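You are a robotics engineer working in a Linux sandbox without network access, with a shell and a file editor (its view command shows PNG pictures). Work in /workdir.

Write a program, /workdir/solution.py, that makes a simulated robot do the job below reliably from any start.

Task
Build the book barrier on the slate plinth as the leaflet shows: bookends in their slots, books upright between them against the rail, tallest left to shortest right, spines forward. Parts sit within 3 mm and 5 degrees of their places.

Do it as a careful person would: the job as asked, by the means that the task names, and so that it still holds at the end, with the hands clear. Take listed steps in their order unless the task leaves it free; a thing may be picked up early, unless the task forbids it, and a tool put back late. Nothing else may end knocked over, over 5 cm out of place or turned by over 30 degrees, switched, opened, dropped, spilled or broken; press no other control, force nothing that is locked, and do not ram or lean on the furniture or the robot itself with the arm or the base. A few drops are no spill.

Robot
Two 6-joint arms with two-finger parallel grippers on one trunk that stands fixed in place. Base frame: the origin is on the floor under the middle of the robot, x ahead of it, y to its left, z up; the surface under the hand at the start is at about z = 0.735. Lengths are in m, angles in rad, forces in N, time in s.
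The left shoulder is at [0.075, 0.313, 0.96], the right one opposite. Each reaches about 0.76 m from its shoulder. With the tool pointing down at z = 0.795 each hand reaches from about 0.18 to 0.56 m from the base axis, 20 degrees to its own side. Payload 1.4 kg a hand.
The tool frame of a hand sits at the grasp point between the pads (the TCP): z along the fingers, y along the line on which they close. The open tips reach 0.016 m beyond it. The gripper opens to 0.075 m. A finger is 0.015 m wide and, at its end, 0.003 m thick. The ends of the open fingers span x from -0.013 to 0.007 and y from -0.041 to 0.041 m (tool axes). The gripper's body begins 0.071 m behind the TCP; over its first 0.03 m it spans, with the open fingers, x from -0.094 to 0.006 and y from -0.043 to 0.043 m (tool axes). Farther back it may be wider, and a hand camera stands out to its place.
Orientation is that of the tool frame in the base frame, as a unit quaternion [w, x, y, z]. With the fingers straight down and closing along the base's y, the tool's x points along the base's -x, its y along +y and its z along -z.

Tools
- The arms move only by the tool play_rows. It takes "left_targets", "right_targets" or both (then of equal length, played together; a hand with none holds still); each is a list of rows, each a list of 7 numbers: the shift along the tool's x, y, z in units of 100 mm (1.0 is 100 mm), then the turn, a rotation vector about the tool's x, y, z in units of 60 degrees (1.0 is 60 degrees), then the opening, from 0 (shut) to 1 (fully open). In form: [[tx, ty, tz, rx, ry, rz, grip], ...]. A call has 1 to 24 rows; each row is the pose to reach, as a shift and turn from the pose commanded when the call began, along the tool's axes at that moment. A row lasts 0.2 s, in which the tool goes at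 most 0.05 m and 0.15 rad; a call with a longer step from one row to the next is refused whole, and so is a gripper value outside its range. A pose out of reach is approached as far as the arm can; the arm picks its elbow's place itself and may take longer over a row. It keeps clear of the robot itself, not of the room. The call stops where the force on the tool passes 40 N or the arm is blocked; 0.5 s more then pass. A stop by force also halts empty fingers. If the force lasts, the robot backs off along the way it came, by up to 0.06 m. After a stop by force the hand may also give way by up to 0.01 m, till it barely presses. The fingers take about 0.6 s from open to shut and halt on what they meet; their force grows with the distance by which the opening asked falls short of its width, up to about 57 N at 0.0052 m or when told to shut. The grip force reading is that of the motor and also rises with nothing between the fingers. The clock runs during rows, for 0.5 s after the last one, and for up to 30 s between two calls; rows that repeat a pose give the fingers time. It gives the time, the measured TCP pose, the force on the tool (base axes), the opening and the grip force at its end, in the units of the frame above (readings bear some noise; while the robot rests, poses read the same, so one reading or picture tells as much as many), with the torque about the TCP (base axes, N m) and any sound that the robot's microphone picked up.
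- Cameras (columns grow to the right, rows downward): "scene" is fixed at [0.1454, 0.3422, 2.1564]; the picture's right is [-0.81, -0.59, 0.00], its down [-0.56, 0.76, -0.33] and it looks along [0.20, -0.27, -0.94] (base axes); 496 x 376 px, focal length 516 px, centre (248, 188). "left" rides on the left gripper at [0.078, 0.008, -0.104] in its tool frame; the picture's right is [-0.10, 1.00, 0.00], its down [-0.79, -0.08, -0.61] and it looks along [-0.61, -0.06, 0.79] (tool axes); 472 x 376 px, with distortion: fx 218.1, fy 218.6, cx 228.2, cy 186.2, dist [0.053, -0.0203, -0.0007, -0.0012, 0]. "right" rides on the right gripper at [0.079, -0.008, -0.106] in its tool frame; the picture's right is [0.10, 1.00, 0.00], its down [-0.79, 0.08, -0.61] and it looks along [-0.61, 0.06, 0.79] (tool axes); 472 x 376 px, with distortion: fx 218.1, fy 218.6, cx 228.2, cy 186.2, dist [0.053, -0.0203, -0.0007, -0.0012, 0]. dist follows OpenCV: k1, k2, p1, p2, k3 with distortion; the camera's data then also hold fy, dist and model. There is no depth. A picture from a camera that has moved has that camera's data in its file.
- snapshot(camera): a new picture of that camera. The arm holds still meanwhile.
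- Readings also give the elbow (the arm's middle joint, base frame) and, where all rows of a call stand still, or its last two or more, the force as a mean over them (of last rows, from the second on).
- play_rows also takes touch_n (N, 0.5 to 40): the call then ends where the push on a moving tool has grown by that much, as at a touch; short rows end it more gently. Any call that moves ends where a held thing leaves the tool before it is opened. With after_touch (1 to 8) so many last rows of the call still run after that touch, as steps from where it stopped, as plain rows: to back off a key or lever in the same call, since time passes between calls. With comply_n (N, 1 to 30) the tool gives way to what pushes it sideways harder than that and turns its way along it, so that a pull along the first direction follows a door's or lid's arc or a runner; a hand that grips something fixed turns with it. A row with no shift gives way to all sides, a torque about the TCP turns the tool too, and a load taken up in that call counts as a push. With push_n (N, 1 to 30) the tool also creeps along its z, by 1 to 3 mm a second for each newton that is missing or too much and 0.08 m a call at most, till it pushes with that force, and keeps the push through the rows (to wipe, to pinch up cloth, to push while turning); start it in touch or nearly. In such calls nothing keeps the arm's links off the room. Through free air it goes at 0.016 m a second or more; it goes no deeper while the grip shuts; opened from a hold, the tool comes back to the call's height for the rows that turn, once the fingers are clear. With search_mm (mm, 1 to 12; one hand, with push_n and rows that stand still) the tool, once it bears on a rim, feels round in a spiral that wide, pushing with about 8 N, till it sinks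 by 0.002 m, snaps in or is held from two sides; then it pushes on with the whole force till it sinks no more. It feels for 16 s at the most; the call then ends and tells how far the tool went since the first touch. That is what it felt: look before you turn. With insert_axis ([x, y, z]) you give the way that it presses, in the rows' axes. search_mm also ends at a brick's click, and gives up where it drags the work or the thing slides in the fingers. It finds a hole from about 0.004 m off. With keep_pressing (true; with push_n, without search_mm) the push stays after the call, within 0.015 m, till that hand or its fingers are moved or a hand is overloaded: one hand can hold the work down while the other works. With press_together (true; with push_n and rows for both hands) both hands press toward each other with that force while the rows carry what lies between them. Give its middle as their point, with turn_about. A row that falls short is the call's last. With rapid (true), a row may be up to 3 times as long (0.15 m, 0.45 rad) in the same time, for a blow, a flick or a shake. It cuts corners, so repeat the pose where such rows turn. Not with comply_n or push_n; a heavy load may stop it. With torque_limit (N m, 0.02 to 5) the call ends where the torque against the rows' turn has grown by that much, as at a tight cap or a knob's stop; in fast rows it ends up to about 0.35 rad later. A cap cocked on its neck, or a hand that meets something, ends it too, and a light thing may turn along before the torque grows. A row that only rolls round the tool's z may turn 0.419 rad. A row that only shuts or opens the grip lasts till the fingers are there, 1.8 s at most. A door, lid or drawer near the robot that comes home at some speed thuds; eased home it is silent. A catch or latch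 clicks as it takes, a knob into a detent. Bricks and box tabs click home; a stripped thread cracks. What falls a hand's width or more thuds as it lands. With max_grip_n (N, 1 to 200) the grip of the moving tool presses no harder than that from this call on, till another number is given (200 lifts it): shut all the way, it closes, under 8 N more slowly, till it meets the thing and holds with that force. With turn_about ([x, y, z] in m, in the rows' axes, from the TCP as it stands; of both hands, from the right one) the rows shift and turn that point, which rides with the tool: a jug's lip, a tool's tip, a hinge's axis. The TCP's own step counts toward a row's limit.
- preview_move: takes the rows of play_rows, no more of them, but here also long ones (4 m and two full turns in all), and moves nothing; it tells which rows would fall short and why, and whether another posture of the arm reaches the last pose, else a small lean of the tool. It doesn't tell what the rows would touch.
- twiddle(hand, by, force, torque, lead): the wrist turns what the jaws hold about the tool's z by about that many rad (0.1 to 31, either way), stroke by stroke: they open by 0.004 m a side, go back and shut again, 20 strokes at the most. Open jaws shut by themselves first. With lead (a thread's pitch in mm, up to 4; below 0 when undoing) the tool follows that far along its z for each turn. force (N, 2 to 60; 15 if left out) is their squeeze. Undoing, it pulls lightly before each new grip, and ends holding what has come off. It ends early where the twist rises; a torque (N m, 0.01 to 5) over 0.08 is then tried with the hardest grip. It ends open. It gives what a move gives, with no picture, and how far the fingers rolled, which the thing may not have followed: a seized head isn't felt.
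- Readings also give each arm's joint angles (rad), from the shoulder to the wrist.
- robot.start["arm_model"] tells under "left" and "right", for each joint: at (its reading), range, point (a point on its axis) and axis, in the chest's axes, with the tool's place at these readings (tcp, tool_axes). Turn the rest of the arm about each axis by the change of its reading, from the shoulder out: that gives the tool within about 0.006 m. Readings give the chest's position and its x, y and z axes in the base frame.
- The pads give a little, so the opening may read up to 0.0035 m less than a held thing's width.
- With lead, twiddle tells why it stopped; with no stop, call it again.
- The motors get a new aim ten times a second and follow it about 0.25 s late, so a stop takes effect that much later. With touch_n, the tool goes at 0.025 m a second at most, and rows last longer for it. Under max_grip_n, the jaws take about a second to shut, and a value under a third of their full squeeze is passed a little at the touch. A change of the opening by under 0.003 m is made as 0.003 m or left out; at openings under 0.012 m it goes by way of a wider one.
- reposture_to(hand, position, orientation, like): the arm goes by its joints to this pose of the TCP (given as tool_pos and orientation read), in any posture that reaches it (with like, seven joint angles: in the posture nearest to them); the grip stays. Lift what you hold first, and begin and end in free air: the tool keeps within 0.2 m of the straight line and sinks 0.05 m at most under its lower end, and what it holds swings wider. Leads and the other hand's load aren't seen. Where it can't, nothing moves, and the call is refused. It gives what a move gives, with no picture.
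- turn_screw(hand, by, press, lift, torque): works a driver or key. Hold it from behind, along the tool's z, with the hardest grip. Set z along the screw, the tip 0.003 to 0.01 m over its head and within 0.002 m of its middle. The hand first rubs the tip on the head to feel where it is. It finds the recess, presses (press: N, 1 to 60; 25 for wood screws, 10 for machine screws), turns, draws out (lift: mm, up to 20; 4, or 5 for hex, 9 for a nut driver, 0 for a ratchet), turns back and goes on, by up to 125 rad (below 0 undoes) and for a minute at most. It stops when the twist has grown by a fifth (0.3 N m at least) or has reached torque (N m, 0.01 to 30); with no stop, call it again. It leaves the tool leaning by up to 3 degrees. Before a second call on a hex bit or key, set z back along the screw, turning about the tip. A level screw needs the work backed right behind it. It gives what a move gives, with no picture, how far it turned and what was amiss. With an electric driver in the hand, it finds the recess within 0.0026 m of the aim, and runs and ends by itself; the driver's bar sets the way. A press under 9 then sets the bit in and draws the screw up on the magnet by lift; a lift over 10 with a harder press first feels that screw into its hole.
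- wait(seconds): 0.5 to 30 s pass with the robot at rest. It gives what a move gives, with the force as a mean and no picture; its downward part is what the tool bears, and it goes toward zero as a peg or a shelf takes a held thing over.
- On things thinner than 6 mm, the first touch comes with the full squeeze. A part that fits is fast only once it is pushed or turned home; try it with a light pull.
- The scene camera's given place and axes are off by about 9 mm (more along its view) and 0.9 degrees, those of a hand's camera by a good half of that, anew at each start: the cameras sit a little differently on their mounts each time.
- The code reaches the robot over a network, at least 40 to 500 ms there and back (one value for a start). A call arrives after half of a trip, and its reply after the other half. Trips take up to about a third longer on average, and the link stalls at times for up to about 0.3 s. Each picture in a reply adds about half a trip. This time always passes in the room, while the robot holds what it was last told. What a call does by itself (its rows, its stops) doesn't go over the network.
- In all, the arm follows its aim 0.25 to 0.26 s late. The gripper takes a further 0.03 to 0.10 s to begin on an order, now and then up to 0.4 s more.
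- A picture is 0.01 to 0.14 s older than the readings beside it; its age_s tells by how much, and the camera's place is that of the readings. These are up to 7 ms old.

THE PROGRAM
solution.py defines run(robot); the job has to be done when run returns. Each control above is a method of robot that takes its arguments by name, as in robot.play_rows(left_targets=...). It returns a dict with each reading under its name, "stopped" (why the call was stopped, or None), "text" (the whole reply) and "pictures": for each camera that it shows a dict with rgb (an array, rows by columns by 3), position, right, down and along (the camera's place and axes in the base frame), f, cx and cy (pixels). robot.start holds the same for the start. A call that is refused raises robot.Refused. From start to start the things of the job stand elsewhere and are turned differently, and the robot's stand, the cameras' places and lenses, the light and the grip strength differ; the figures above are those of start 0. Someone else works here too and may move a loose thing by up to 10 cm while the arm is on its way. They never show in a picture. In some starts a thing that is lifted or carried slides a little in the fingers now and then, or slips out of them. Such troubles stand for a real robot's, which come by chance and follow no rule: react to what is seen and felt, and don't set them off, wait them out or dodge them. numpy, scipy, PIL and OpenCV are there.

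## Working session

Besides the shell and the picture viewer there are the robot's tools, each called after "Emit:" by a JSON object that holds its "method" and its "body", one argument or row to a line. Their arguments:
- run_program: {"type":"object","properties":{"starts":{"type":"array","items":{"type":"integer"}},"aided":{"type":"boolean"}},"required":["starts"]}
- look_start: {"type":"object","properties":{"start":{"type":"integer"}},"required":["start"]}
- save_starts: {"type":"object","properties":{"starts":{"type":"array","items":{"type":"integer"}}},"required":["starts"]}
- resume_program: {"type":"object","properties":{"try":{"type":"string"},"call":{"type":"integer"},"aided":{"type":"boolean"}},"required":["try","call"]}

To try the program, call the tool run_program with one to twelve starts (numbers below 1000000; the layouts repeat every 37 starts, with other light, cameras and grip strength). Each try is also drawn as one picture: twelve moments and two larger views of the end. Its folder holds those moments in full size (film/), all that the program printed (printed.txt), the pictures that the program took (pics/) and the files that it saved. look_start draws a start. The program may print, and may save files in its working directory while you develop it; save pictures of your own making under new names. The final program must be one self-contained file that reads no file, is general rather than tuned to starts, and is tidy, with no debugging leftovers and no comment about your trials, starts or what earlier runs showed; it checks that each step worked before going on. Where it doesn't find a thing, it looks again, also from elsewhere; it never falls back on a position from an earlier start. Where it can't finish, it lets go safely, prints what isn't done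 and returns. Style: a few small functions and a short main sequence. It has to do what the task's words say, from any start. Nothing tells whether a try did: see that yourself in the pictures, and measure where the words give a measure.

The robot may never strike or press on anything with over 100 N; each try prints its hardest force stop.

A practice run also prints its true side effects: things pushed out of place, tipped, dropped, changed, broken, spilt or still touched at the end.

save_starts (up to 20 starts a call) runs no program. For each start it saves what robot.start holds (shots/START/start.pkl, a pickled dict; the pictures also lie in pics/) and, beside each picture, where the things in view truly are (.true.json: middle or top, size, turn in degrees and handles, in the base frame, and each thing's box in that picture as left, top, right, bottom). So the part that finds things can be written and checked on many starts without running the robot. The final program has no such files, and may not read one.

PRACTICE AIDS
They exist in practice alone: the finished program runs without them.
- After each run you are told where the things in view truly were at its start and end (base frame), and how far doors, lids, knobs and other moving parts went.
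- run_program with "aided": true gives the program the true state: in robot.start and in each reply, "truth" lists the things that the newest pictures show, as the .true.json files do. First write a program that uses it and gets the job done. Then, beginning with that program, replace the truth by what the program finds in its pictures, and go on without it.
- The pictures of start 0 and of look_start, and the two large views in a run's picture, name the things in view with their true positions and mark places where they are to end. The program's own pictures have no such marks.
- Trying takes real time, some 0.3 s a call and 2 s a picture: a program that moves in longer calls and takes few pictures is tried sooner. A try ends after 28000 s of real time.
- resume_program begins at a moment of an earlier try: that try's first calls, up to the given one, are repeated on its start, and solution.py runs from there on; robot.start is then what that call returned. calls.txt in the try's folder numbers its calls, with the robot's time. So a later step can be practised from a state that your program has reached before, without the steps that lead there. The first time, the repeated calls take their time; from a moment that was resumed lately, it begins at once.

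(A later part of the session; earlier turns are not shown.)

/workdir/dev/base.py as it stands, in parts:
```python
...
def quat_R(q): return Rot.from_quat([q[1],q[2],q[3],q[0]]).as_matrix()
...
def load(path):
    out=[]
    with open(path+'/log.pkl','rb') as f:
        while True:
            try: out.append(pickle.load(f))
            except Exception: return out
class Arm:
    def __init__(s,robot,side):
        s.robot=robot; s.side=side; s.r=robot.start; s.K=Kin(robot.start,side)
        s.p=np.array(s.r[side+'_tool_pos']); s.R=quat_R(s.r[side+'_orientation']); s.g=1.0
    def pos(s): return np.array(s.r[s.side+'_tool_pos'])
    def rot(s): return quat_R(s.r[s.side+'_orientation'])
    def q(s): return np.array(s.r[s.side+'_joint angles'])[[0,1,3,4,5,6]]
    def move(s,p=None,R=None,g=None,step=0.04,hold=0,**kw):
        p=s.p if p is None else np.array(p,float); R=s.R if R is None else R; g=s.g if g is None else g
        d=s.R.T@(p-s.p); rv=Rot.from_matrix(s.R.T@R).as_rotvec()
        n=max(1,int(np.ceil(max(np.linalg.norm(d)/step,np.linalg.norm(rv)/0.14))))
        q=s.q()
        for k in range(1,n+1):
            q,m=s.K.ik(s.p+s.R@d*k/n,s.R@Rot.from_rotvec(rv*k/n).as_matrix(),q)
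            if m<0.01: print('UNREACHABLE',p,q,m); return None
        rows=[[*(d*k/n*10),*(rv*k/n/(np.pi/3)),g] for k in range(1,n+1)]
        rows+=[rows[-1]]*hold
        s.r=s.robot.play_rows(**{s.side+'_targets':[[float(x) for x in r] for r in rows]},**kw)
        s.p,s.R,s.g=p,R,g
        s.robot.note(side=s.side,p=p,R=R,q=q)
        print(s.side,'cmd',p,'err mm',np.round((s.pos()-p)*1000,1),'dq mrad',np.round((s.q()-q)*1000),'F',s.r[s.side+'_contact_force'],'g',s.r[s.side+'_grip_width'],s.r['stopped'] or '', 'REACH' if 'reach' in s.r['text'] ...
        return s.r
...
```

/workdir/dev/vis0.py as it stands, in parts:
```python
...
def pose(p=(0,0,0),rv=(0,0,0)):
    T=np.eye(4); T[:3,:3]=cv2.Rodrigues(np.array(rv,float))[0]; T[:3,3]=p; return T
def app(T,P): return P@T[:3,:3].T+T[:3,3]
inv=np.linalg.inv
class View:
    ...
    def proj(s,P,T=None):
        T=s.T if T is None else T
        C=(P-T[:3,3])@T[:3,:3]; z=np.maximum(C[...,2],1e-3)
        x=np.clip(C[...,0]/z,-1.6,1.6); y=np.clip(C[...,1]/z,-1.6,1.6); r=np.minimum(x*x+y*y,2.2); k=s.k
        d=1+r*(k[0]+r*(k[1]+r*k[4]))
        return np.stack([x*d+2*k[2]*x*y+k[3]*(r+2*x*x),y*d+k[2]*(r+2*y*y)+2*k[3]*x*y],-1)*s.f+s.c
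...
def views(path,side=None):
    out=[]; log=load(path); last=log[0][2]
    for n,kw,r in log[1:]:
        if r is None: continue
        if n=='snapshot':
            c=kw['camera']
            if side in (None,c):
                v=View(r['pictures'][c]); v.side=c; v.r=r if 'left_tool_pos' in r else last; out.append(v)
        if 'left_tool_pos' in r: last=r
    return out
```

View /workdir/view/a.png

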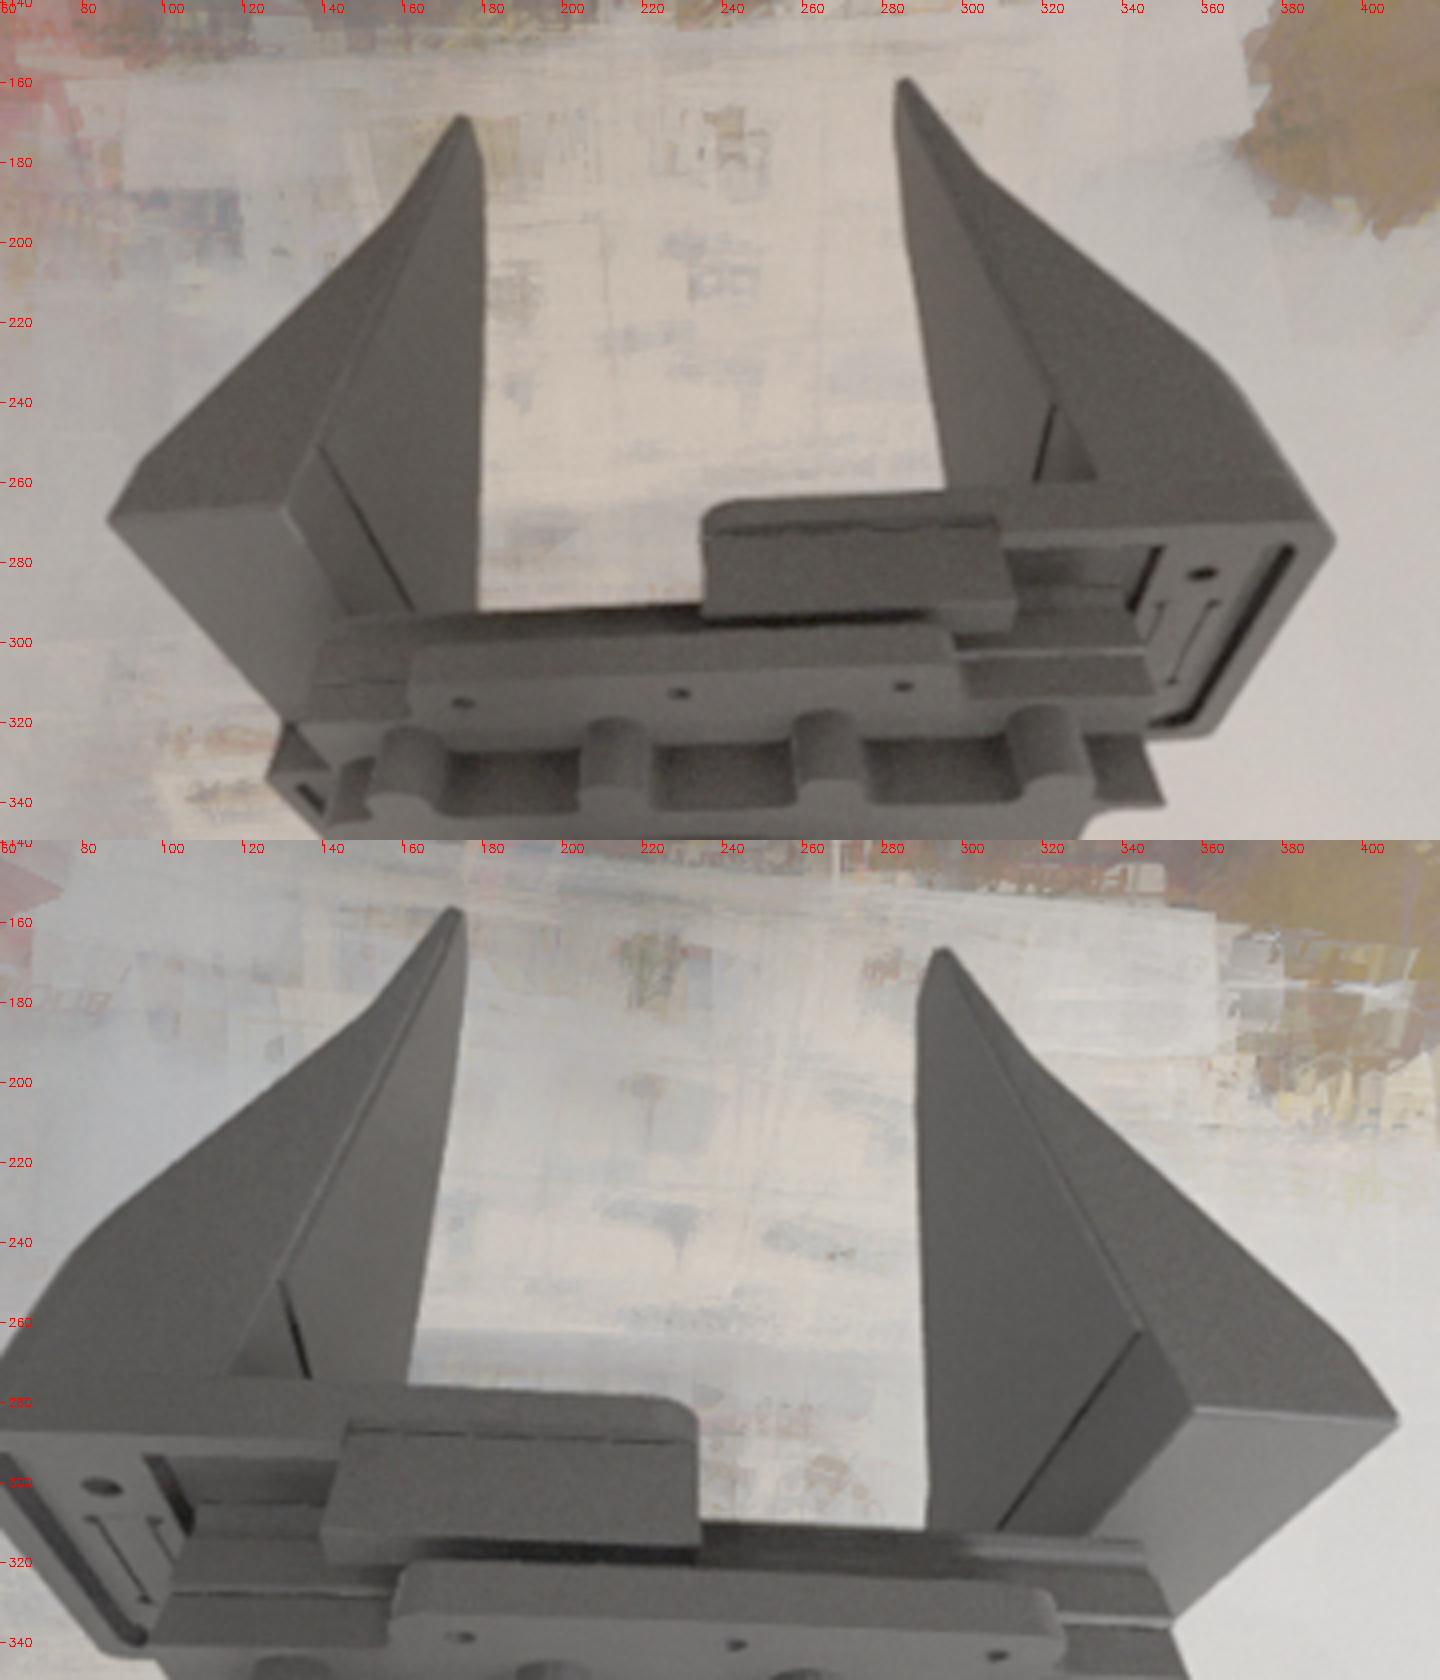

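```bash
cd /workdir && cat > dev/vis1.py <<'E'
def box(x0,x1,y0,y1,z0,z1): return np.array([(x,y,z) for x in (x0,x1) for y in (y0,y1) for z in (z0,z1)],float)
class Shape:
    def __init__(s,solids,marks=()):
        s.hulls=[]; E=[]
        for c in solids:
            h=ConvexHull(c); s.hulls.append(np.unique(np.round(h.equations,7),axis=0))
            seen=[]
            for i,nb in enumerate(h.neighbors):
                for j in nb:
                    if j>i and h.equations[i,:3]@h.equations[j,:3]<0.999:
                        a,b=np.intersect1d(h.simplices[i],h.simplices[j]); seen.append((a,b,[c[a],c[b],h.equations[i,:3],h.equations[j,:3]]))
            E+=[e for a,b,e in sorted(seen,key=lambda t:t[:2])]
        for m in marks: E+=[[m[i-1],m[i],(0,0,1),(0,0,1)] for i in range(len(m))]
        s.edges=np.array(E,float)
class Thing:
    def __init__(s,name,shape,T): s.name=name; s.shape=shape; s.T=T
def hidden(eye,P,things):
    out=np.zeros(len(P),bool)
    for t in things:
        Ti=inv(t.T); o=app(Ti,eye); d=app(Ti,P)-o
        far=1-0.004/np.linalg.norm(d,axis=1)
        for h in t.shape.hulls:
            den=d@h[:,:3].T; den=np.where(np.abs(den)<1e-9,1e-9,den); k=-(h[:,:3]@o+h[:,3]+0.0002)/den
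            out|=np.maximum(np.where(den<0,k,0).max(1),0)<np.minimum(np.where(den>0,k,9).min(1),far)
    return out
def samples(v,things,step=6):
    eye=v.T[:3,3]; rows=[]
    for ti,t in enumerate(things):
        o=app(inv(t.T),eye)
        for ei,(a,b,n1,n2) in enumerate(t.shape.edges):
            if max((o-a)@n1,(o-a)@n2)<=0: continue
            u=np.linspace(0,1,25); uv=v.proj(app(t.T,a+u[:,None]*(b-a)))
            L=np.r_[0,np.cumsum(np.linalg.norm(np.diff(uv,axis=0),axis=1))]
            n=int((L[-1]-3)//step)
            if n<1: continue
            f=np.interp((np.arange(n)-(n-1)/2)*step+L[-1]/2,L,u)
            loc=a+f[:,None]*(b-a); d=(b-a)/np.linalg.norm(b-a)
            rows.append(np.c_[np.full(n,ti),np.full(n,ei),f,loc,app(t.T,loc),np.tile(t.T[:3,:3]@d,(n,1))])
    S=np.vstack(rows); P=S[:,6:9]; uv=v.proj(P); h,w=v.mask.shape
    ok=(uv[:,0]>4)&(uv[:,0]<w-5)&(uv[:,1]>4)&(uv[:,1]<h-5)&((P-eye)@v.T[:3,2]>0.03)
    S,P,uv=S[ok],P[ok],uv[ok]
    ok=(v.mask[uv[:,1].round().astype(int),uv[:,0].round().astype(int)]>0)&~hidden(eye,P,things)
    S,P,uv=S[ok],P[ok],uv[ok]
    tg=v.proj(P+1e-4*S[:,9:12])-uv; tg/=np.linalg.norm(tg,axis=1)[:,None]+1e-12
    return dict(thing=S[:,0].astype(int),edge=S[:,1].astype(int),f=S[:,2],loc=S[:,3:6],uv=uv,n=np.c_[-tg[:,1],tg[:,0]])
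def measure(v,S,r):
    uv,n=S['uv'],S['n']; tg=np.c_[n[:,1],-n[:,0]]
    s=np.arange(-r-1.5,r+1.51,0.5); prof=0
    for a in (-3,-1.5,0,1.5,3):
        m=(uv[:,None]+a*tg[:,None]+s[None,:,None]*n[:,None]).astype(np.float32)
        prof=prof+cv2.remap(v.img,m,None,cv2.INTER_LINEAR,borderMode=cv2.BORDER_REPLICATE)/5
    g=np.linalg.norm(prof[:,4:]-prof[:,:-4],axis=2); s=s[2:-2]
    peak=(g[:,1:-1]>g[:,:-2])&(g[:,1:-1]>=g[:,2:])
    sc=peak*np.sqrt(g[:,1:-1])*np.exp(-0.5*(s[1:-1]/(0.8*r))**2); k=sc.argmax(1)+1; i=np.arange(len(k))
    a,b,c=g[i,k-1],g[i,k],g[i,k+1]
    off=s[k]+0.25*(a-c)/np.minimum(a-2*b+c,-1e-6)
    S=dict(S); S['hit']=uv+off[:,None]*n; S['g']=b*(sc.max(1)>0); S['off']=off
    S['w']=np.clip((S['g']-5)/10,0,1)
    return S
def edge_maps(v):
    if not hasattr(v,'maps'):
        gx=cv2.Sobel(v.img,-1,1,0)/4; gy=cv2.Sobel(v.img,-1,0,1)/4; M=[]
        for a in np.arange(12)*np.pi/12:
            k=np.zeros((15,15),np.float32)
            for u in np.linspace(-6,6,49): k[int(round(7+u*np.cos(a))),int(round(7-u*np.sin(a)))]+=1/49
            g=np.linalg.norm(cv2.filter2D(gx*float(np.cos(a))+gy*float(np.sin(a)),-1,k),axis=2)
            g=np.clip((g-4)/16,0,1)**0.7; g=g-0.7*cv2.blur(g,(15,15))
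            M.append(cv2.GaussianBlur(g*v.mask,(0,0),1.0))
        v.maps=np.array(M)
    return v.maps
def coarse(v,things,deg=6,top=4):
    S=samples(v,things,9); P=np.array([app(things[t].T,l) for t,l in zip(S['thing'],S['loc'])])
    o=np.round(np.arctan2(S['n'][:,1],S['n'][:,0])/np.pi*12).astype(int)%12; M=edge_maps(v); h,w=v.mask.shape
    def at(rv): return v.T@pose(rv=np.radians(rv))
    g=np.arange(-deg,deg+.01,0.5); C=np.array([(a,b,c) for a in g for b in g for c in np.arange(-deg,deg+.01,1.0)])
    uv=S['uv']; J=np.array([(v.proj(P,at(e))-v.proj(P,at(-e)))/2 for e in np.eye(3)])
    U=np.round(uv+np.einsum('ck,knd->cnd',C,J)).astype(int)
    sc=M[o,np.clip(U[...,1],0,h-1),np.clip(U[...,0],0,w-1)].mean(1); out=[]
    for _ in range(top):
        k=sc.argmax(); out.append(at(C[k])); sc[np.abs(C-C[k]).max(1)<1.6]=-9
    return out
def jac(v,P,n):
    uv=v.proj(P); return uv,np.stack([((v.proj(P+1e-5*e)-uv)*n).sum(1)/1e-5 for e in np.eye(3)],1)
def fit_cam(v,things,radii=(6,4,3,2,1.5),sig=(0.015,0.08)):
    Tp=v.T0
    for r in radii:
        S=measure(v,samples(v,things),r); P=np.array([app(things[t].T,l) for t,l in zip(S['thing'],S['loc'])])
        for it in range(4):
            uv,G=jac(v,P,S['n']); e=((S['hit']-uv)*S['n']).sum(1); c=v.T[:3,3]
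            J=-np.c_[G,np.cross(P-c,G)]; w=S['w']/(1+(e/(0.3*r))**2)**2/0.5**2
            pr=np.repeat(1/np.array(sig)**2,3); d0=np.r_[Tp[:3,3]-c,cv2.Rodrigues(Tp[:3,:3]@v.T[:3,:3].T)[0].ravel()]
            H=J.T@(J*w[:,None])+np.diag(pr); d=np.linalg.solve(H,J.T@(w*e)+pr*d0)
            T=v.T.copy(); T[:3,3]+=d[:3]; T[:3,:3]=pose(rv=d[3:])[:3,:3]@T[:3,:3]; v.T=T
    v.S=S; v.e=e; v.cov=inv(H)
    return (S['w']*np.exp(-(e/0.7)**2)).mean()
def draw(v,things,s=3,gamma=0.6):
    im=cv2.resize((255*(v.rgb[:,:,::-1]/255.)**gamma).astype(np.uint8),None,fx=s,fy=s,interpolation=cv2.INTER_CUBIC)
    S=measure(v,samples(v,things),2)
    for uv,n,w,off in zip(S['uv'],S['n'],S['w'],S['off']):
        t=np.array([n[1],-n[0]])*1.2; a=((uv-t+.5)*s-.5)*16; b=((uv+t+.5)*s-.5)*16
        cv2.line(im,tuple(a.astype(int)),tuple(b.astype(int)),(0,255,0) if w>0.3 and abs(off)<0.7 else (0,0,255),1,cv2.LINE_AA,4)
    return im[::-1,::-1].copy()
BOOKS=dict(black=(.030,.186),white=(.026,.178),green=(.028,.170),yellow=(.024,.162),blue=(.027,.154),pink=(.024,.146),brown=(.026,.138),orange=(.025,.130))
G0=dict(zt=.024,xr=.054,si=.110,so=.128,xf=-.0507,xb=.0387,yr=.145,xk=.066,zr=.052,px=.066,py=.146,bd=.056,bt=.018,bf=.02,btf=.013,bb=.045)
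def plinth_shape(g):
    zt=g['zt']
    marks=[[(g['xf'],k*g['si'],zt),(g['xf'],k*g['so'],zt),(g['xb'],k*g['so'],zt),(g['xb'],k*g['si'],zt)] for k in (1,-1)]
    return Shape([box(-g['px'],g['px'],-g['py'],g['py'],0,zt),box(g['xr'],g['xk'],-g['yr'],g['yr'],zt,g['zr'])],marks)
def end_shape(g):
    return Shape([np.array([(x,y,z) for y in (-g['bt']/2,g['bt']/2) for x,z in ((-g['bb'],0),(g['bb'],0),(g['bb'],.165),(g['btf'],.165),(-g['bb'],g['bf']))])])
def world(g,dx=0,dy=0):
    W=[Thing('plinth',plinth_shape(g),pose((.43+dx,.014+dy,.744))),Thing('board',Shape([box(-.155,.155,-.42,.42,-.009,0)]),pose((.505+dx,.014+dy,.744)))]
    at=dict(black=(.437,-.249),white=(.437,.338),green=(.437,-.371),yellow=(.437,.216),blue=(.425,.399),pink=(.425,-.31),brown=(.425,.277),orange=(.425,-.188))
    for k,(t,h) in BOOKS.items(): W.append(Thing(k,Shape([box(-g['bd'],g['bd'],-t/2,t/2,0,h)]),pose((at[k][0]+dx,at[k][1]+dy,.744))))
    for k,y in (('endL',.284),('endR',-.256)): W.append(Thing(k,end_shape(g),pose((.6+dx,y+dy,.744))))
    return W
def tool_T(v):
    T=np.eye(4); T[:3,:3]=quat_R(v.r[v.side+'_orientation']); T[:3,3]=v.r[v.side+'_tool_pos']; return T
def hand_mask(v,M=None,grow=8):
    M=inv(tool_T(v))@v.T0 if M is None else M; w=v.r[v.side+'_grip_width']/2; m=np.ones_like(v.mask)
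    parts=[np.array([(.004,k*w,.016),(-.008,k*w,.016),(.004,k*(w+.004),.016),(.006,k*(w+.016),-.06),(.006,k*w,-.06),(-.06,k*w,-.06),(-.06,k*(w+.03),-.06),(-.02,k*(w+.016),-.08)]) for k in (1,-1)]+[box(-.09,.006,-.045,.045,-.1,-.06)]
    for c in parts: cv2.fillConvexPoly(m,cv2.convexHull(v.proj(c,M).round().astype(np.int32)),0)
    v.mask=cv2.erode(m,np.ones((2*grow+1,2*grow+1),np.uint8))
E
sed -i 's/s.img=np.sqrt(cv2.GaussianBlur(pic\[.rgb.\].astype(np.float32),(0,0),0.6)+4)\*16/s.img=cv2.GaussianBlur(pic["rgb"].astype(np.float32),(0,0),0.6)/' dev/vis0.py
cat > /tmp/t.py <<'E'
for f in ('base','vis0','vis1'): exec(open(f'/workdir/dev/{f}.py').read())
V=views('runs/006_start0'); W=world(G0); ims=[]
for i,v in enumerate(V):
    hand_mask(v); best=(-1,None)
    try:
      for T in coarse(v,W):
        v.T=T; sc=fit_cam(v,W)
        if sc>best[0]: best=(sc,v.T)
    except Exception as e: print(i,e); continue
    v.T=best[1]; v.sc=fit_cam(v,W,(2,1.5))
    rv=cv2.Rodrigues(v.T[:3,:3]@v.T0[:3,:3].T)[0].ravel()
    print(i,v.side,'%.2f'%v.sc,len(v.e),np.round((v.T[:3,3]-v.T0[:3,3])*1000,1),np.round(np.degrees(rv),1),np.round(np.sqrt(np.diag(v.cov))*[1000,1000,1000,57,57,57],2))
pickle.dump([(v.T,getattr(v,'sc',0)) for v in V],open('/tmp/poses.pkl','wb'))
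cv2.imwrite('view/a.png',np.vstack([np.hstack([draw(V[i],W,2) for i in r]) for r in ((1,5),(22,26))]))
E
time python3 /tmp/t.py
```

```text
0 left 0.58 522 [-12.7  -4.8  12.3] [-1.   2.4  3.2] [0.47 0.38 0.49 0.05 0.07 0.03]
1 left 0.62 489 [-11.8  -4.9  13.3] [-1.2  2.8  3.1] [0.31 0.24 0.28 0.04 0.06 0.03]
2 left 0.87 134 [-7.2 -5.2  8.8] [-1.5  3.8  2.9] [0.17 0.27 0.33 0.05 0.04 0.04]
3 left 0.35 668 [-12.8 -12.3  -1.3] [3.  0.5 3.9] [0.42 0.47 0.31 0.05 0.08 0.03]
4 left 0.29 668 [ 6.7 -1.3  2.8] [2.7 3.3 3.7] [0.41 0.63 0.28 0.08 0.09 0.03]
5 left 0.32 656 [ 6.1 -4.2  5.6] [0.5 4.8 2.7] [0.27 0.49 0.25 0.09 0.07 0.03]
6 left 0.43 418 [-0.2  2.7 -1.7] [ 0.9 -0.2  3.1] [0.27 0.29 0.18 0.07 0.09 0.03]
7 left 0.35 633 [2.6 2.2 6.3] [-0.4  4.4  2.7] [0.25 0.37 0.18 0.08 0.08 0.02]
8 left 0.66 547 [-10.3   3.8  -1.3] [-0.1  1.7  1.9] [0.07 0.21 0.12 0.02 0.03 0.03]
9 left 0.29 505 [-4.2 -7.3 -4.3] [0.5 1.9 1.9] [0.23 0.37 0.29 0.03 0.07 0.05]
10 left 0.68 530 [-10.5   4.2  -1.2] [-0.1  1.7  1.8] [0.07 0.22 0.13 0.03 0.03 0.03]
11 left 0.69 538 [-10.4   4.7  -1.5] [0.  1.5 1.8] [0.07 0.21 0.12 0.02 0.03 0.03]
12 left 0.65 561 [-10.4   3.8  -1.3] [0.  1.8 1.8] [0.07 0.21 0.12 0.03 0.03 0.03]
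13 left 0.69 517 [-9.3  1.9 -1. ] [0.  1.2 1.9] [0.07 0.21 0.12 0.02 0.03 0.03]
14 left 0.65 556 [-11.4   2.8  -1.4] [-0.   1.7  1.6] [0.07 0.21 0.12 0.02 0.03 0.03]
15 left 0.70 511 [-9.9  4.3 -1.3] [-0.1  1.3  1.8] [0.07 0.23 0.13 0.03 0.03 0.03]
16 left 0.63 552 [-11.2   3.4  -1.4] [-0.   1.7  1.6] [0.07 0.22 0.12 0.03 0.03 0.03]
17 left 0.64 522 [-11.6   3.3  -1.6] [-0.1  2.1  1.6] [0.07 0.21 0.13 0.02 0.03 0.03]
18 left 0.39 531 [-8.7  2.7 -2.6] [-0.2  1.6  1.6] [0.45 0.41 0.28 0.04 0.05 0.07]
19 left 0.38 616 [-3.4 -6.3  5.7] [1.8 4.1 3.7] [0.18 0.62 0.53 0.05 0.12 0.07]
20 left 0.37 613 [-7.5 -7.2 -6.6] [-0.4  1.3  2.1] [0.14 0.29 0.39 0.02 0.08 0.04]
21 left 0.36 630 [-1.   2.5  2.2] [-2.2  4.3 -1. ] [0.16 0.32 0.43 0.03 0.1  0.04]
22 left 0.58 520 [-11.9  -1.4   1.7] [-2.4  3.7  1.4] [0.2  0.39 0.55 0.05 0.12 0.07]
23 left 0.66 469 [-16.3  -3.   -1.8] [-2.1  2.6  1.9] [0.29 0.23 0.37 0.04 0.06 0.03]
24 left 0.78 157 [-6.8 -2.6  2.6] [-1.2  3.7  2.3] [0.79 0.23 0.59 0.05 0.05 0.05]
25 left 0.62 135 [-1.6 24.6 -1.2] [-0.7  3.8  1.2] [0.52 2.45 0.81 0.19 0.14 0.2 ]
26 left 0.74 169 [ -0.6   6.  -10.4] [-0.2  1.4  2.1] [0.86 1.69 1.02 0.2  0.11 0.25]
27 left 0.53 149 [ 7.7 19.2  7. ] [-0.1  5.7  2. ] [0.7  2.15 0.72 0.16 0.14 0.16]
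28 right 0.61 583 [-0.7 -6.3 -1.6] [ 1.8  1.1 -0.8] [0.45 0.24 0.43 0.03 0.08 0.02]
29 right 0.63 494 [ 1.6 -6.9 -0.6] [ 1.9  1.3 -0.3] [0.21 0.21 0.18 0.04 0.05 0.03]
30 right 0.71 153 [ 3.4 -2.6 -7.2] [ 0.8  1.1 -0.8] [0.42 0.61 1.03 0.1  0.07 0.08]
31 right 0.56 665 [ 0.8 -8.2 -0.7] [ 0.6  1.8 -0.7] [0.31 0.35 0.24 0.04 0.06 0.02]
32 right 0.52 669 [  5.4 -10.    0.7] [ 0.1  2.2 -1. ] [0.25 0.41 0.19 0.06 0.05 0.02]
33 right 0.51 672 [ 4.8 -9.8  0.9] [ 0.3  2.2 -0.7] [0.17 0.25 0.14 0.04 0.05 0.02]
34 right 0.60 440 [ 6.6 -9.6  0.9] [ 0.9  2.5 -0.8] [0.22 0.17 0.12 0.04 0.07 0.02]
35 right 0.57 589 [ 8.7 -5.8  1.3] [-1.   3.5 -1. ] [0.16 0.25 0.12 0.05 0.05 0.02]
36 right 0.73 521 [  4.4 -12.3  -2.8] [-0.2  2.   0.1] [0.07 0.2  0.12 0.02 0.03 0.03]
37 right 0.71 522 [  3.1 -10.1  -2.8] [-0.1  1.9  0.3] [0.07 0.2  0.13 0.02 0.03 0.03]
38 right 0.70 508 [  4.7 -12.4  -2.4] [-0.2  2.   0.2] [0.07 0.2  0.13 0.02 0.03 0.03]
39 right 0.71 475 [  4.7 -12.5  -2.6] [-0.3  2.   0.2] [0.08 0.18 0.12 0.02 0.03 0.03]
40 right 0.70 527 [  3.3 -11.3  -2.7] [-0.2  2.   0.4] [0.07 0.21 0.13 0.02 0.03 0.03]
41 right 0.71 524 [  3.9 -11.5  -2.6] [-0.2  2.   0.6] [0.08 0.21 0.13 0.03 0.03 0.03]
42 right 0.68 508 [  4.7 -12.6  -2.4] [-0.2  2.   0.2] [0.08 0.21 0.13 0.03 0.03 0.03]
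43 right 0.72 521 [  2.9 -11.3  -3.3] [-0.3  2.   0.6] [0.07 0.21 0.13 0.02 0.03 0.03]
44 right 0.71 514 [  4.6 -12.4  -2.3] [-0.1  2.   0.1] [0.07 0.2  0.12 0.02 0.03 0.03]
45 right 0.69 503 [  4.7 -12.6  -1.7] [-0.2  2.   0. ] [0.07 0.21 0.13 0.02 0.03 0.03]
46 right 0.72 535 [  3.1 -11.3  -2.8] [-0.2  2.   0.4] [0.07 0.2  0.12 0.02 0.03 0.03]
47 right 0.48 638 [ 3.3 -9.4  0.6] [-0.6  2.5 -0.2] [0.12 0.4  0.33 0.03 0.07 0.05]
48 right 0.60 608 [  1.8 -10.   -1.9] [0.  2.  0.4] [0.11 0.17 0.3  0.02 0.07 0.02]
49 right 0.61 561 [ 1.1 -6.9 -1.8] [1.1 1.6 0.5] [0.1  0.14 0.3  0.02 0.07 0.03]
50 right 0.59 394 [ 2.5 -3.  -3.2] [2.2 0.6 0.4] [0.2  0.25 0.4  0.04 0.09 0.06]
51 right 0.64 348 [ 0.9 -2.9 -4.7] [2.3 0.5 0.4] [0.27 0.26 0.29 0.04 0.07 0.05]
52 right 0.56 165 [-1.1 -3.5 -0.3] [ 0.9  1.4 -0.1] [0.3  0.24 0.22 0.05 0.05 0.05]
53 right 0.77 148 [  5.7  -7.8 -13.7] [ 0.2  0.9 -0.5] [1.85 2.63 1.31 0.26 0.32 0.25]
54 right 0.82 161 [  7.   -7.9 -11.2] [ 0.   1.2 -0.4] [0.4  0.68 0.53 0.07 0.11 0.1 ]
55 right 0.77 146 [  3.5  -4.3 -16.3] [-0.2  0.6 -1. ] [1.47 1.39 1.24 0.13 0.26 0.13]
56 right 0.67 272 [ 3.6 -8.7 -2.1] [0.8 2.2 0. ] [0.58 0.69 0.77 0.11 0.07 0.06]
57 left 0.54 214 [-9.3  5.7 -3.7] [0.  1.5 1.7] [0.34 0.69 0.31 0.06 0.05 0.06]
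58 right 0.69 290 [ 4.1 -8.4 -2.3] [0.4 2.2 0.2] [0.6  0.6  0.76 0.1  0.06 0.07]
59 right 0.70 291 [ 4.  -8.1 -2.4] [0.4 2.2 0.2] [0.59 0.61 0.75 0.1  0.06 0.07]
real	1m35.565s
user	1m29.858s
sys	0m5.333s
```

View /workdir/view/a.png

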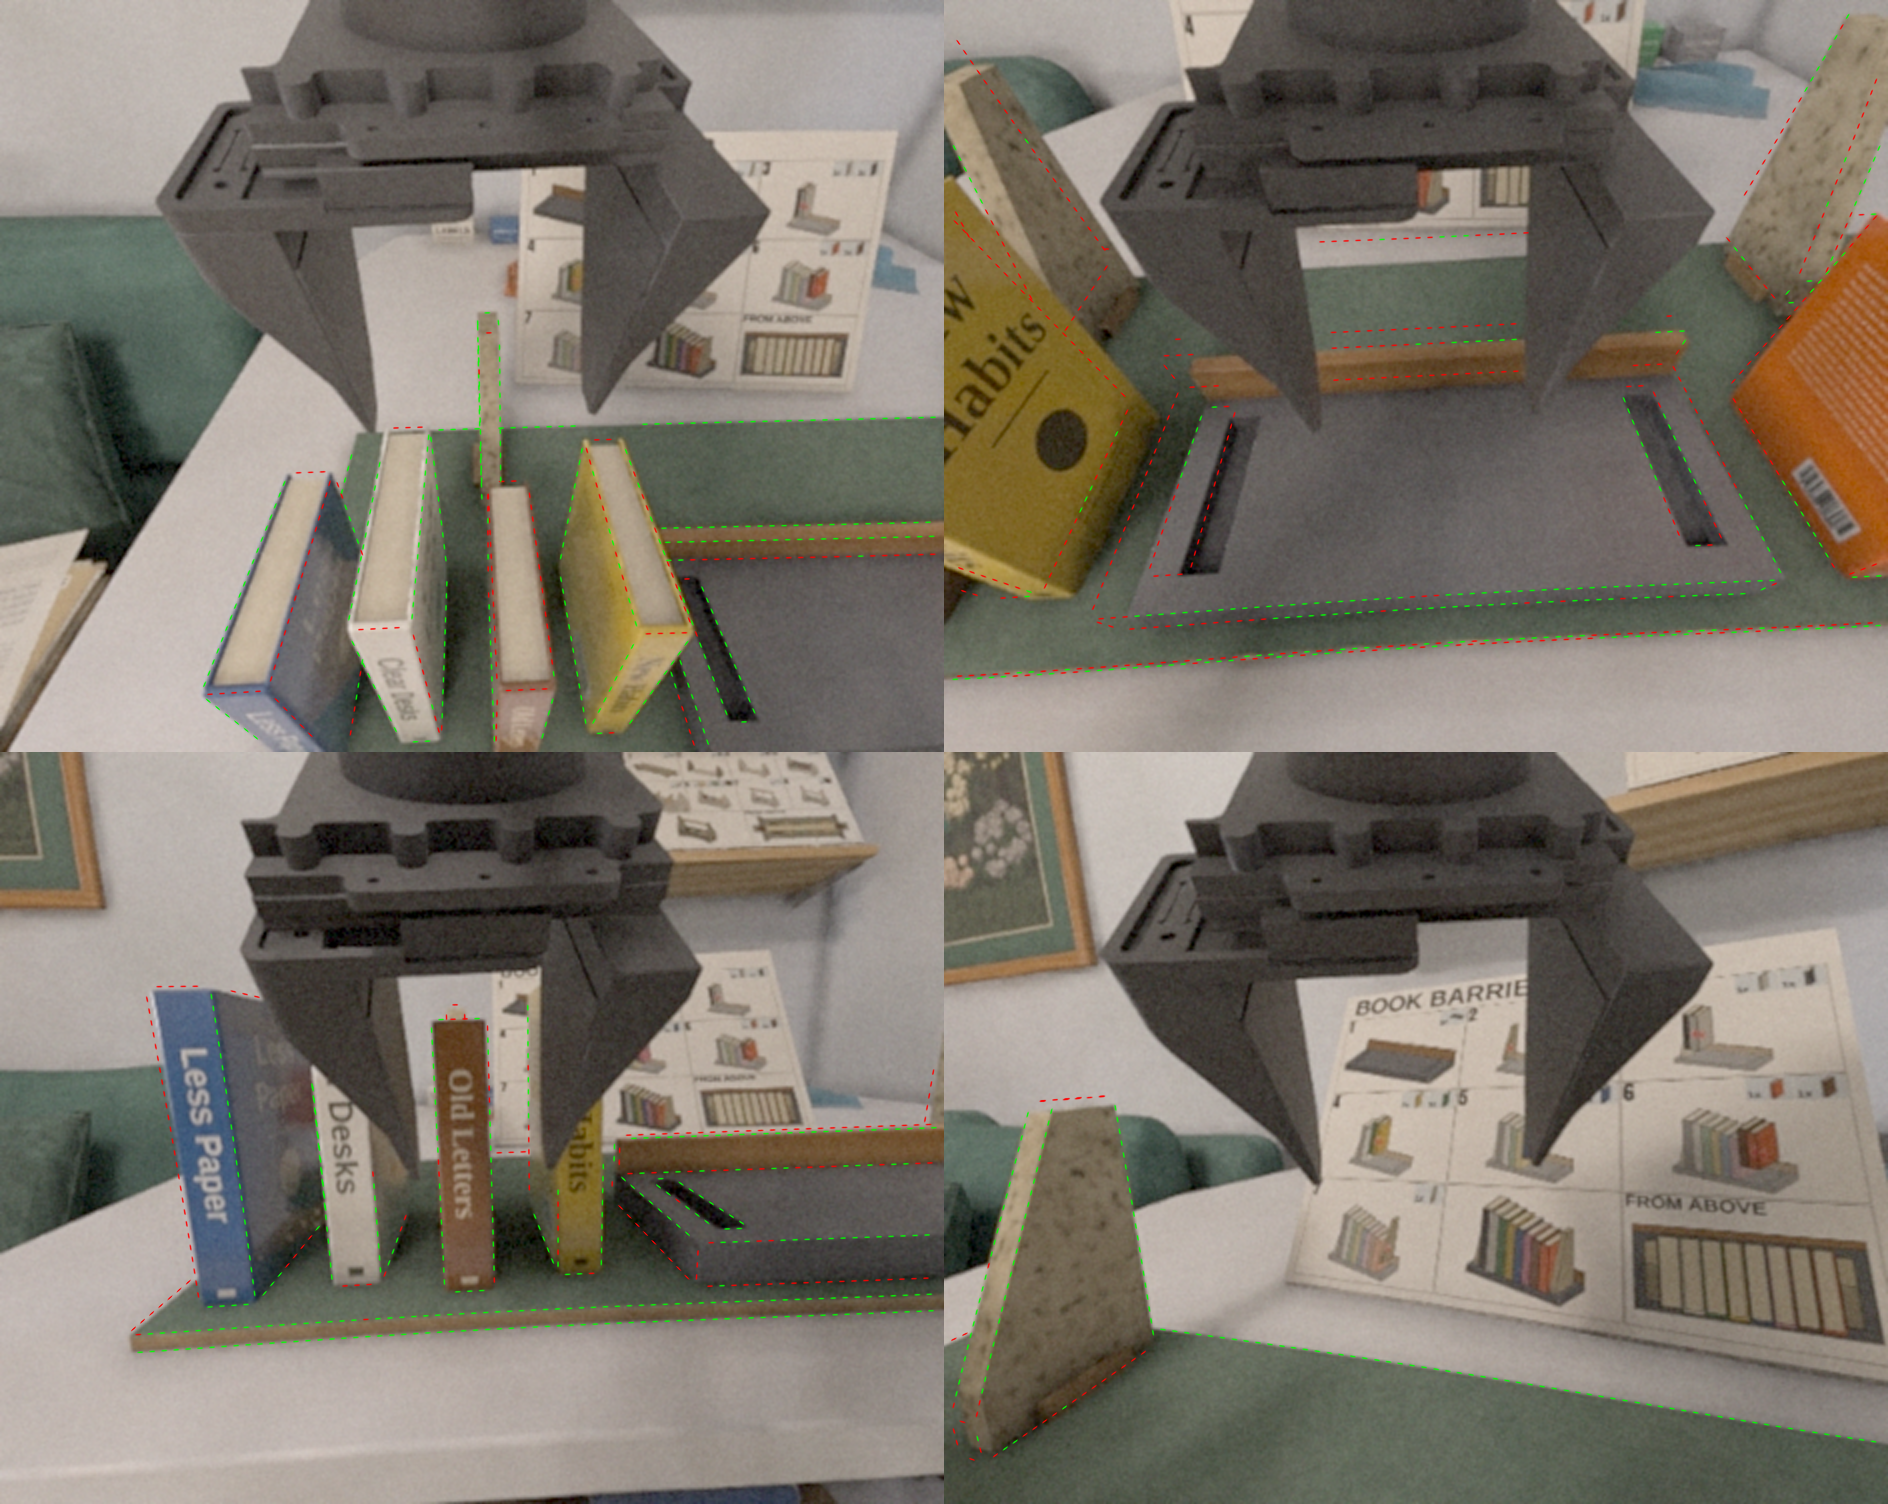

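```bash
cd /workdir && cat > /tmp/t.py <<'E'
for f in ('base','vis0','vis1'): exec(open(f'/workdir/dev/{f}.py').read())
V=views('runs/006_start0'); W=world(G0); start=load('runs/006_start0')[0][2]
for v,(T,sc) in zip(V,pickle.load(open('/tmp/poses.pkl','rb'))): v.T=T; v.sc=sc; hand_mask(v); v.q=np.array(v.r[v.side+'_joint angles'])[[0,1,3,4,5,6]]
K={s:Kin(start,s) for s in ('left','right')}
def pred(v,x):
    k=K[v.side]; p,R,J,pt=k.fk(v.q,True)
    sag=-J[2]*x[12:18]
    p1,R1=k.fk(v.q+x[:6]+sag)
    A=np.eye(4); A[:3,:3]=R; A[:3,3]=p; B=np.eye(4); B[:3,:3]=R1; B[:3,3]=p1
    return B@inv(A)@v.T0@pose(x[6:9],x[9:12])
def diff(A,B): return np.r_[A[:3,3]-B[:3,3],cv2.Rodrigues(A[:3,:3]@B[:3,:3].T)[0].ravel()]
for rep in range(2):
  for side in ('left','right'):
    G=[v for v in V if v.side==side and v.sc>0.5 and len(v.e if hasattr(v,'e') else [0]*999)>250]
    for sg in (1e-5,0.05):
        def res(x): return np.r_[np.concatenate([diff(v.T,pred(v,x))/np.repeat([.001,.004],3) for v in G]),x/np.r_[[.04]*6,[.003]*3,[.006]*3,[sg]*6]]
        s=least_squares(res,np.zeros(18),loss='soft_l1'); x=s.x
        print(side,len(G),'dq deg',np.degrees(x[:6]).round(2),'mount',(x[6:9]*1000).round(1),np.degrees(x[9:12]).round(2),'sag',x[12:].round(3),'rms',(np.array([diff(v.T,pred(v,x)) for v in G]).std(0)*[1000,1000,1000,57,57,57]).round(2))
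    for i,v in enumerate(V):
        if v.side==side:
            T0=v.T0; P=pred(v,x); v.T0=P; v.T=P.copy(); v.sc=fit_cam(v,W,(4,3,2,1.5),(0.003,0.02)); v.T0=T0
            if rep: print(i,'%.2f'%v.sc,len(v.e),(diff(v.T,P)*[1000,1000,1000,57,57,57]).round(1))
pickle.dump([(v.T,getattr(v,'sc',0)) for v in V],open('/tmp/poses2.pkl','wb'))
E
time python3 /tmp/t.py
```

```text
left 19 dq deg [-0.33  0.39 -0.12  3.17  0.33  2.94] mount [ 0.4  0.3 -5.6] [-0.26 -0.88 -0.7 ] sag [ 0.  0.  0.  0. -0.  0.] rms [5.19 6.24 3.22 0.21 0.89 0.32]
left 19 dq deg [-0.19 -1.36 -0.77  3.02  0.58  3.1 ] mount [ 0.6  1.  -5. ] [-0.03 -1.04 -0.79] sag [-0.     0.069  0.05   0.004 -0.023  0.001] rms [4.97 6.52 3.08 0.22 0.76 0.32]
right 30 dq deg [-1.03  0.28  0.33  0.98 -1.69 -0.16] mount [-4.7  0.2  3.9] [-0.23  0.14  0.23] sag [ 0.  0.  0. -0.  0.  0.] rms [1.77 3.29 3.76 0.39 0.44 0.33]
right 30 dq deg [-0.96 -0.65 -0.08  1.18 -1.55 -0.12] mount [-4.7  0.8  4.7] [-0.27  0.21  0.29] sag [ 0.     0.038  0.035 -0.054  0.043  0.001] rms [1.7  3.27 3.37 0.35 0.47 0.32]
left 17 dq deg [-0.31  0.16 -0.07  3.19 -0.27  2.82] mount [ 0.3 -1.1 -5. ] [-0.61 -0.4  -0.42] sag [0. 0. 0. 0. 0. 0.] rms [0.62 0.54 1.94 0.11 0.12 0.14]
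left 17 dq deg [-0.2  -0.56 -1.43  3.43  0.04  2.94] mount [ 0.5 -0.5 -4.6] [-0.56 -0.54 -0.56] sag [ 0.     0.035  0.077 -0.028  0.03   0.002] rms [0.46 0.59 1.46 0.11 0.08 0.12]
0 0.58 522 [ 0.   0.1  2.2  0.1 -0.   0.1]
1 0.61 493 [ 0.6 -0.   4.3  0.1  0.   0.2]
2 0.70 150 [-2.2 -2.1 -2.7  0.5 -0.9  0.3]
3 0.57 655 [ 0.5 -0.4  2.8  0.3 -0.1  0.1]
4 0.45 671 [ 3.4  4.1  4.  -0.3  0.1 -0.2]
5 0.48 675 [ 3.1 -0.5  6.5  0.2  0.5 -0.3]
6 0.17 493 [ 0.2  2.2  0.4 -0.1  0.7 -0.5]
7 0.17 630 [ 4.  -5.4  1.9  0.7  1.4  0.4]
8 0.66 547 [ 0.6  0.3 -0.2 -0.  -0.   0.1]
9 0.71 521 [-0.3 -0.6 -0.5 -0.   0.  -0.2]
10 0.68 530 [ 0.4  0.7  0.1 -0.  -0.1  0. ]
11 0.69 538 [ 0.1  0.6  0.3 -0.1 -0.1  0. ]
12 0.65 561 [ 0.5  0.3 -0.1  0.1  0.1 -0. ]
13 0.69 516 [ 0.7 -1.1  0.1 -0.  -0.1  0.1]
14 0.65 556 [-0.5 -0.7 -0.2 -0.   0.  -0.2]
15 0.70 511 [ 0.6  0.7 -0.6 -0.  -0.1  0.1]
16 0.63 552 [-0.3 -0.1 -0.2  0.   0.  -0.2]
17 0.64 522 [-0.4 -0.1  0.2 -0.   0.1 -0.2]
18 0.69 530 [-0.1  0.2  0.2 -0.1 -0.  -0.1]
19 0.56 623 [-0.5  0.6 -1.7  0.2  0.2 -0.1]
20 0.60 623 [-0.5 -0.8 -2.2  0.1  0.2  0. ]
21 0.60 617 [-0.7 -0.1 -1.4  0.1  0.3 -0.1]
22 0.60 504 [ 1.1 -0.7 -1.2 -0.1  0.2 -0. ]
23 0.66 470 [-0.7 -0.1 -0.8 -0.1 -0.2 -0. ]
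24 0.73 167 [-1.6  0.5  4.5 -0.5 -0.2 -0.3]
25 0.50 162 [ 1.6 -1.5  1.1  0.3  0.7 -0.1]
26 0.51 165 [-0.5  1.7 -2.5  0.1 -1.4  0.4]
27 0.56 176 [-1.3  0.5 -0.7  0.2  0.3  0. ]
57 0.60 212 [-1.6  2.9 -1.1 -0.2 -0.2  0. ]
right 25 dq deg [-1.25  0.23  0.17  1.19 -1.68 -0.37] mount [-4.  -0.8  3. ] [-0.19  0.33  0.38] sag [-0.  0. -0. -0.  0.  0.] rms [1.44 1.98 0.98 0.36 0.34 0.16]
right 25 dq deg [-1.2  -0.25  0.03  1.42 -1.6  -0.3 ] mount [-4.1 -0.3  3.9] [-0.34  0.34  0.39] sag [ 0.     0.021  0.014 -0.038  0.062  0.002] rms [1.32 2.1  1.12 0.28 0.31 0.12]
28 0.61 582 [ 0.2 -0.1 -0.8 -0.1 -0.5 -0.1]
29 0.56 498 [-2.7  1.5  0.3  0.1 -0.7  0. ]
30 0.70 154 [-2.9  0.9  1.8  0.2 -0.8  0.2]
31 0.56 665 [-1.4  0.6 -0.4 -0.2 -0.3  0.1]
32 0.52 669 [ 0.2  0.3  1.5 -0.2 -0.  -0.1]
33 0.50 672 [ 2.8  1.3  3.1 -0.1  0.8  0.1]
34 0.60 439 [ 3.1  2.1  2.  -0.   0.2  0.2]
35 0.56 588 [ 3.1  5.6  3.1 -1.2  1.2 -0.1]
36 0.73 521 [ 0.3 -0.4 -0.5  0.  -0.  -0.1]
37 0.71 523 [-0.2  1.2 -0.8 -0.  -0.1  0.1]
38 0.70 508 [ 0.5 -0.6 -0.1  0.  -0.  -0. ]
39 0.71 475 [-0.3 -0.5  0.1  0.  -0.1  0. ]
40 0.71 527 [-0.8  0.5 -0.4  0.  -0.   0.2]
41 0.71 524 [-0.8 -0.3 -0.1 -0.  -0.   0.2]
42 0.68 508 [ 0.6 -0.8 -0.1  0.  -0.1 -0. ]
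43 0.72 521 [-1.1  0.4 -0.1 -0.1  0.1  0.3]
44 0.71 514 [ 0.5 -0.6  0.   0.  -0.  -0.1]
45 0.69 503 [ 0.5 -0.7 -0.3  0.  -0.2 -0.1]
46 0.72 535 [-1.   0.5 -0.6 -0.  -0.   0.2]
47 0.56 631 [ 1.  -1.5 -0.8 -0.   0.1 -0. ]
48 0.60 607 [ 0.3 -0.2 -0.9 -0.   0.1  0.1]
49 0.61 561 [ 1.9  0.  -0.2  0.2  0.1  0.1]
50 0.59 394 [ 3.9  0.3 -0.8  0.3 -0.1  0. ]
51 0.64 347 [ 1.6  0.8 -1.8  0.4 -0.2  0.1]
52 0.63 167 [-0.9 -1.4  0.4  0.5 -0.4  0.4]
53 0.62 149 [ 0.1  0.8  1.5  0.1 -0.1  0.1]
54 0.51 155 [-0.  -6.4 -0.9  0.7 -0.7  0.9]
55 0.63 144 [-0.6  2.   0.3 -0.1 -0.2 -0.2]
56 0.67 271 [ 1.  -4.8  1.8 -0.   0.1 -0.1]
58 0.69 291 [ 0.8 -4.8  1.4 -0.1  0.1 -0.1]
59 0.69 291 [ 0.7 -4.6  1.3 -0.1  0.1 -0.1]
real	0m30.866s
user	0m30.571s
sys	0m0.398s
```

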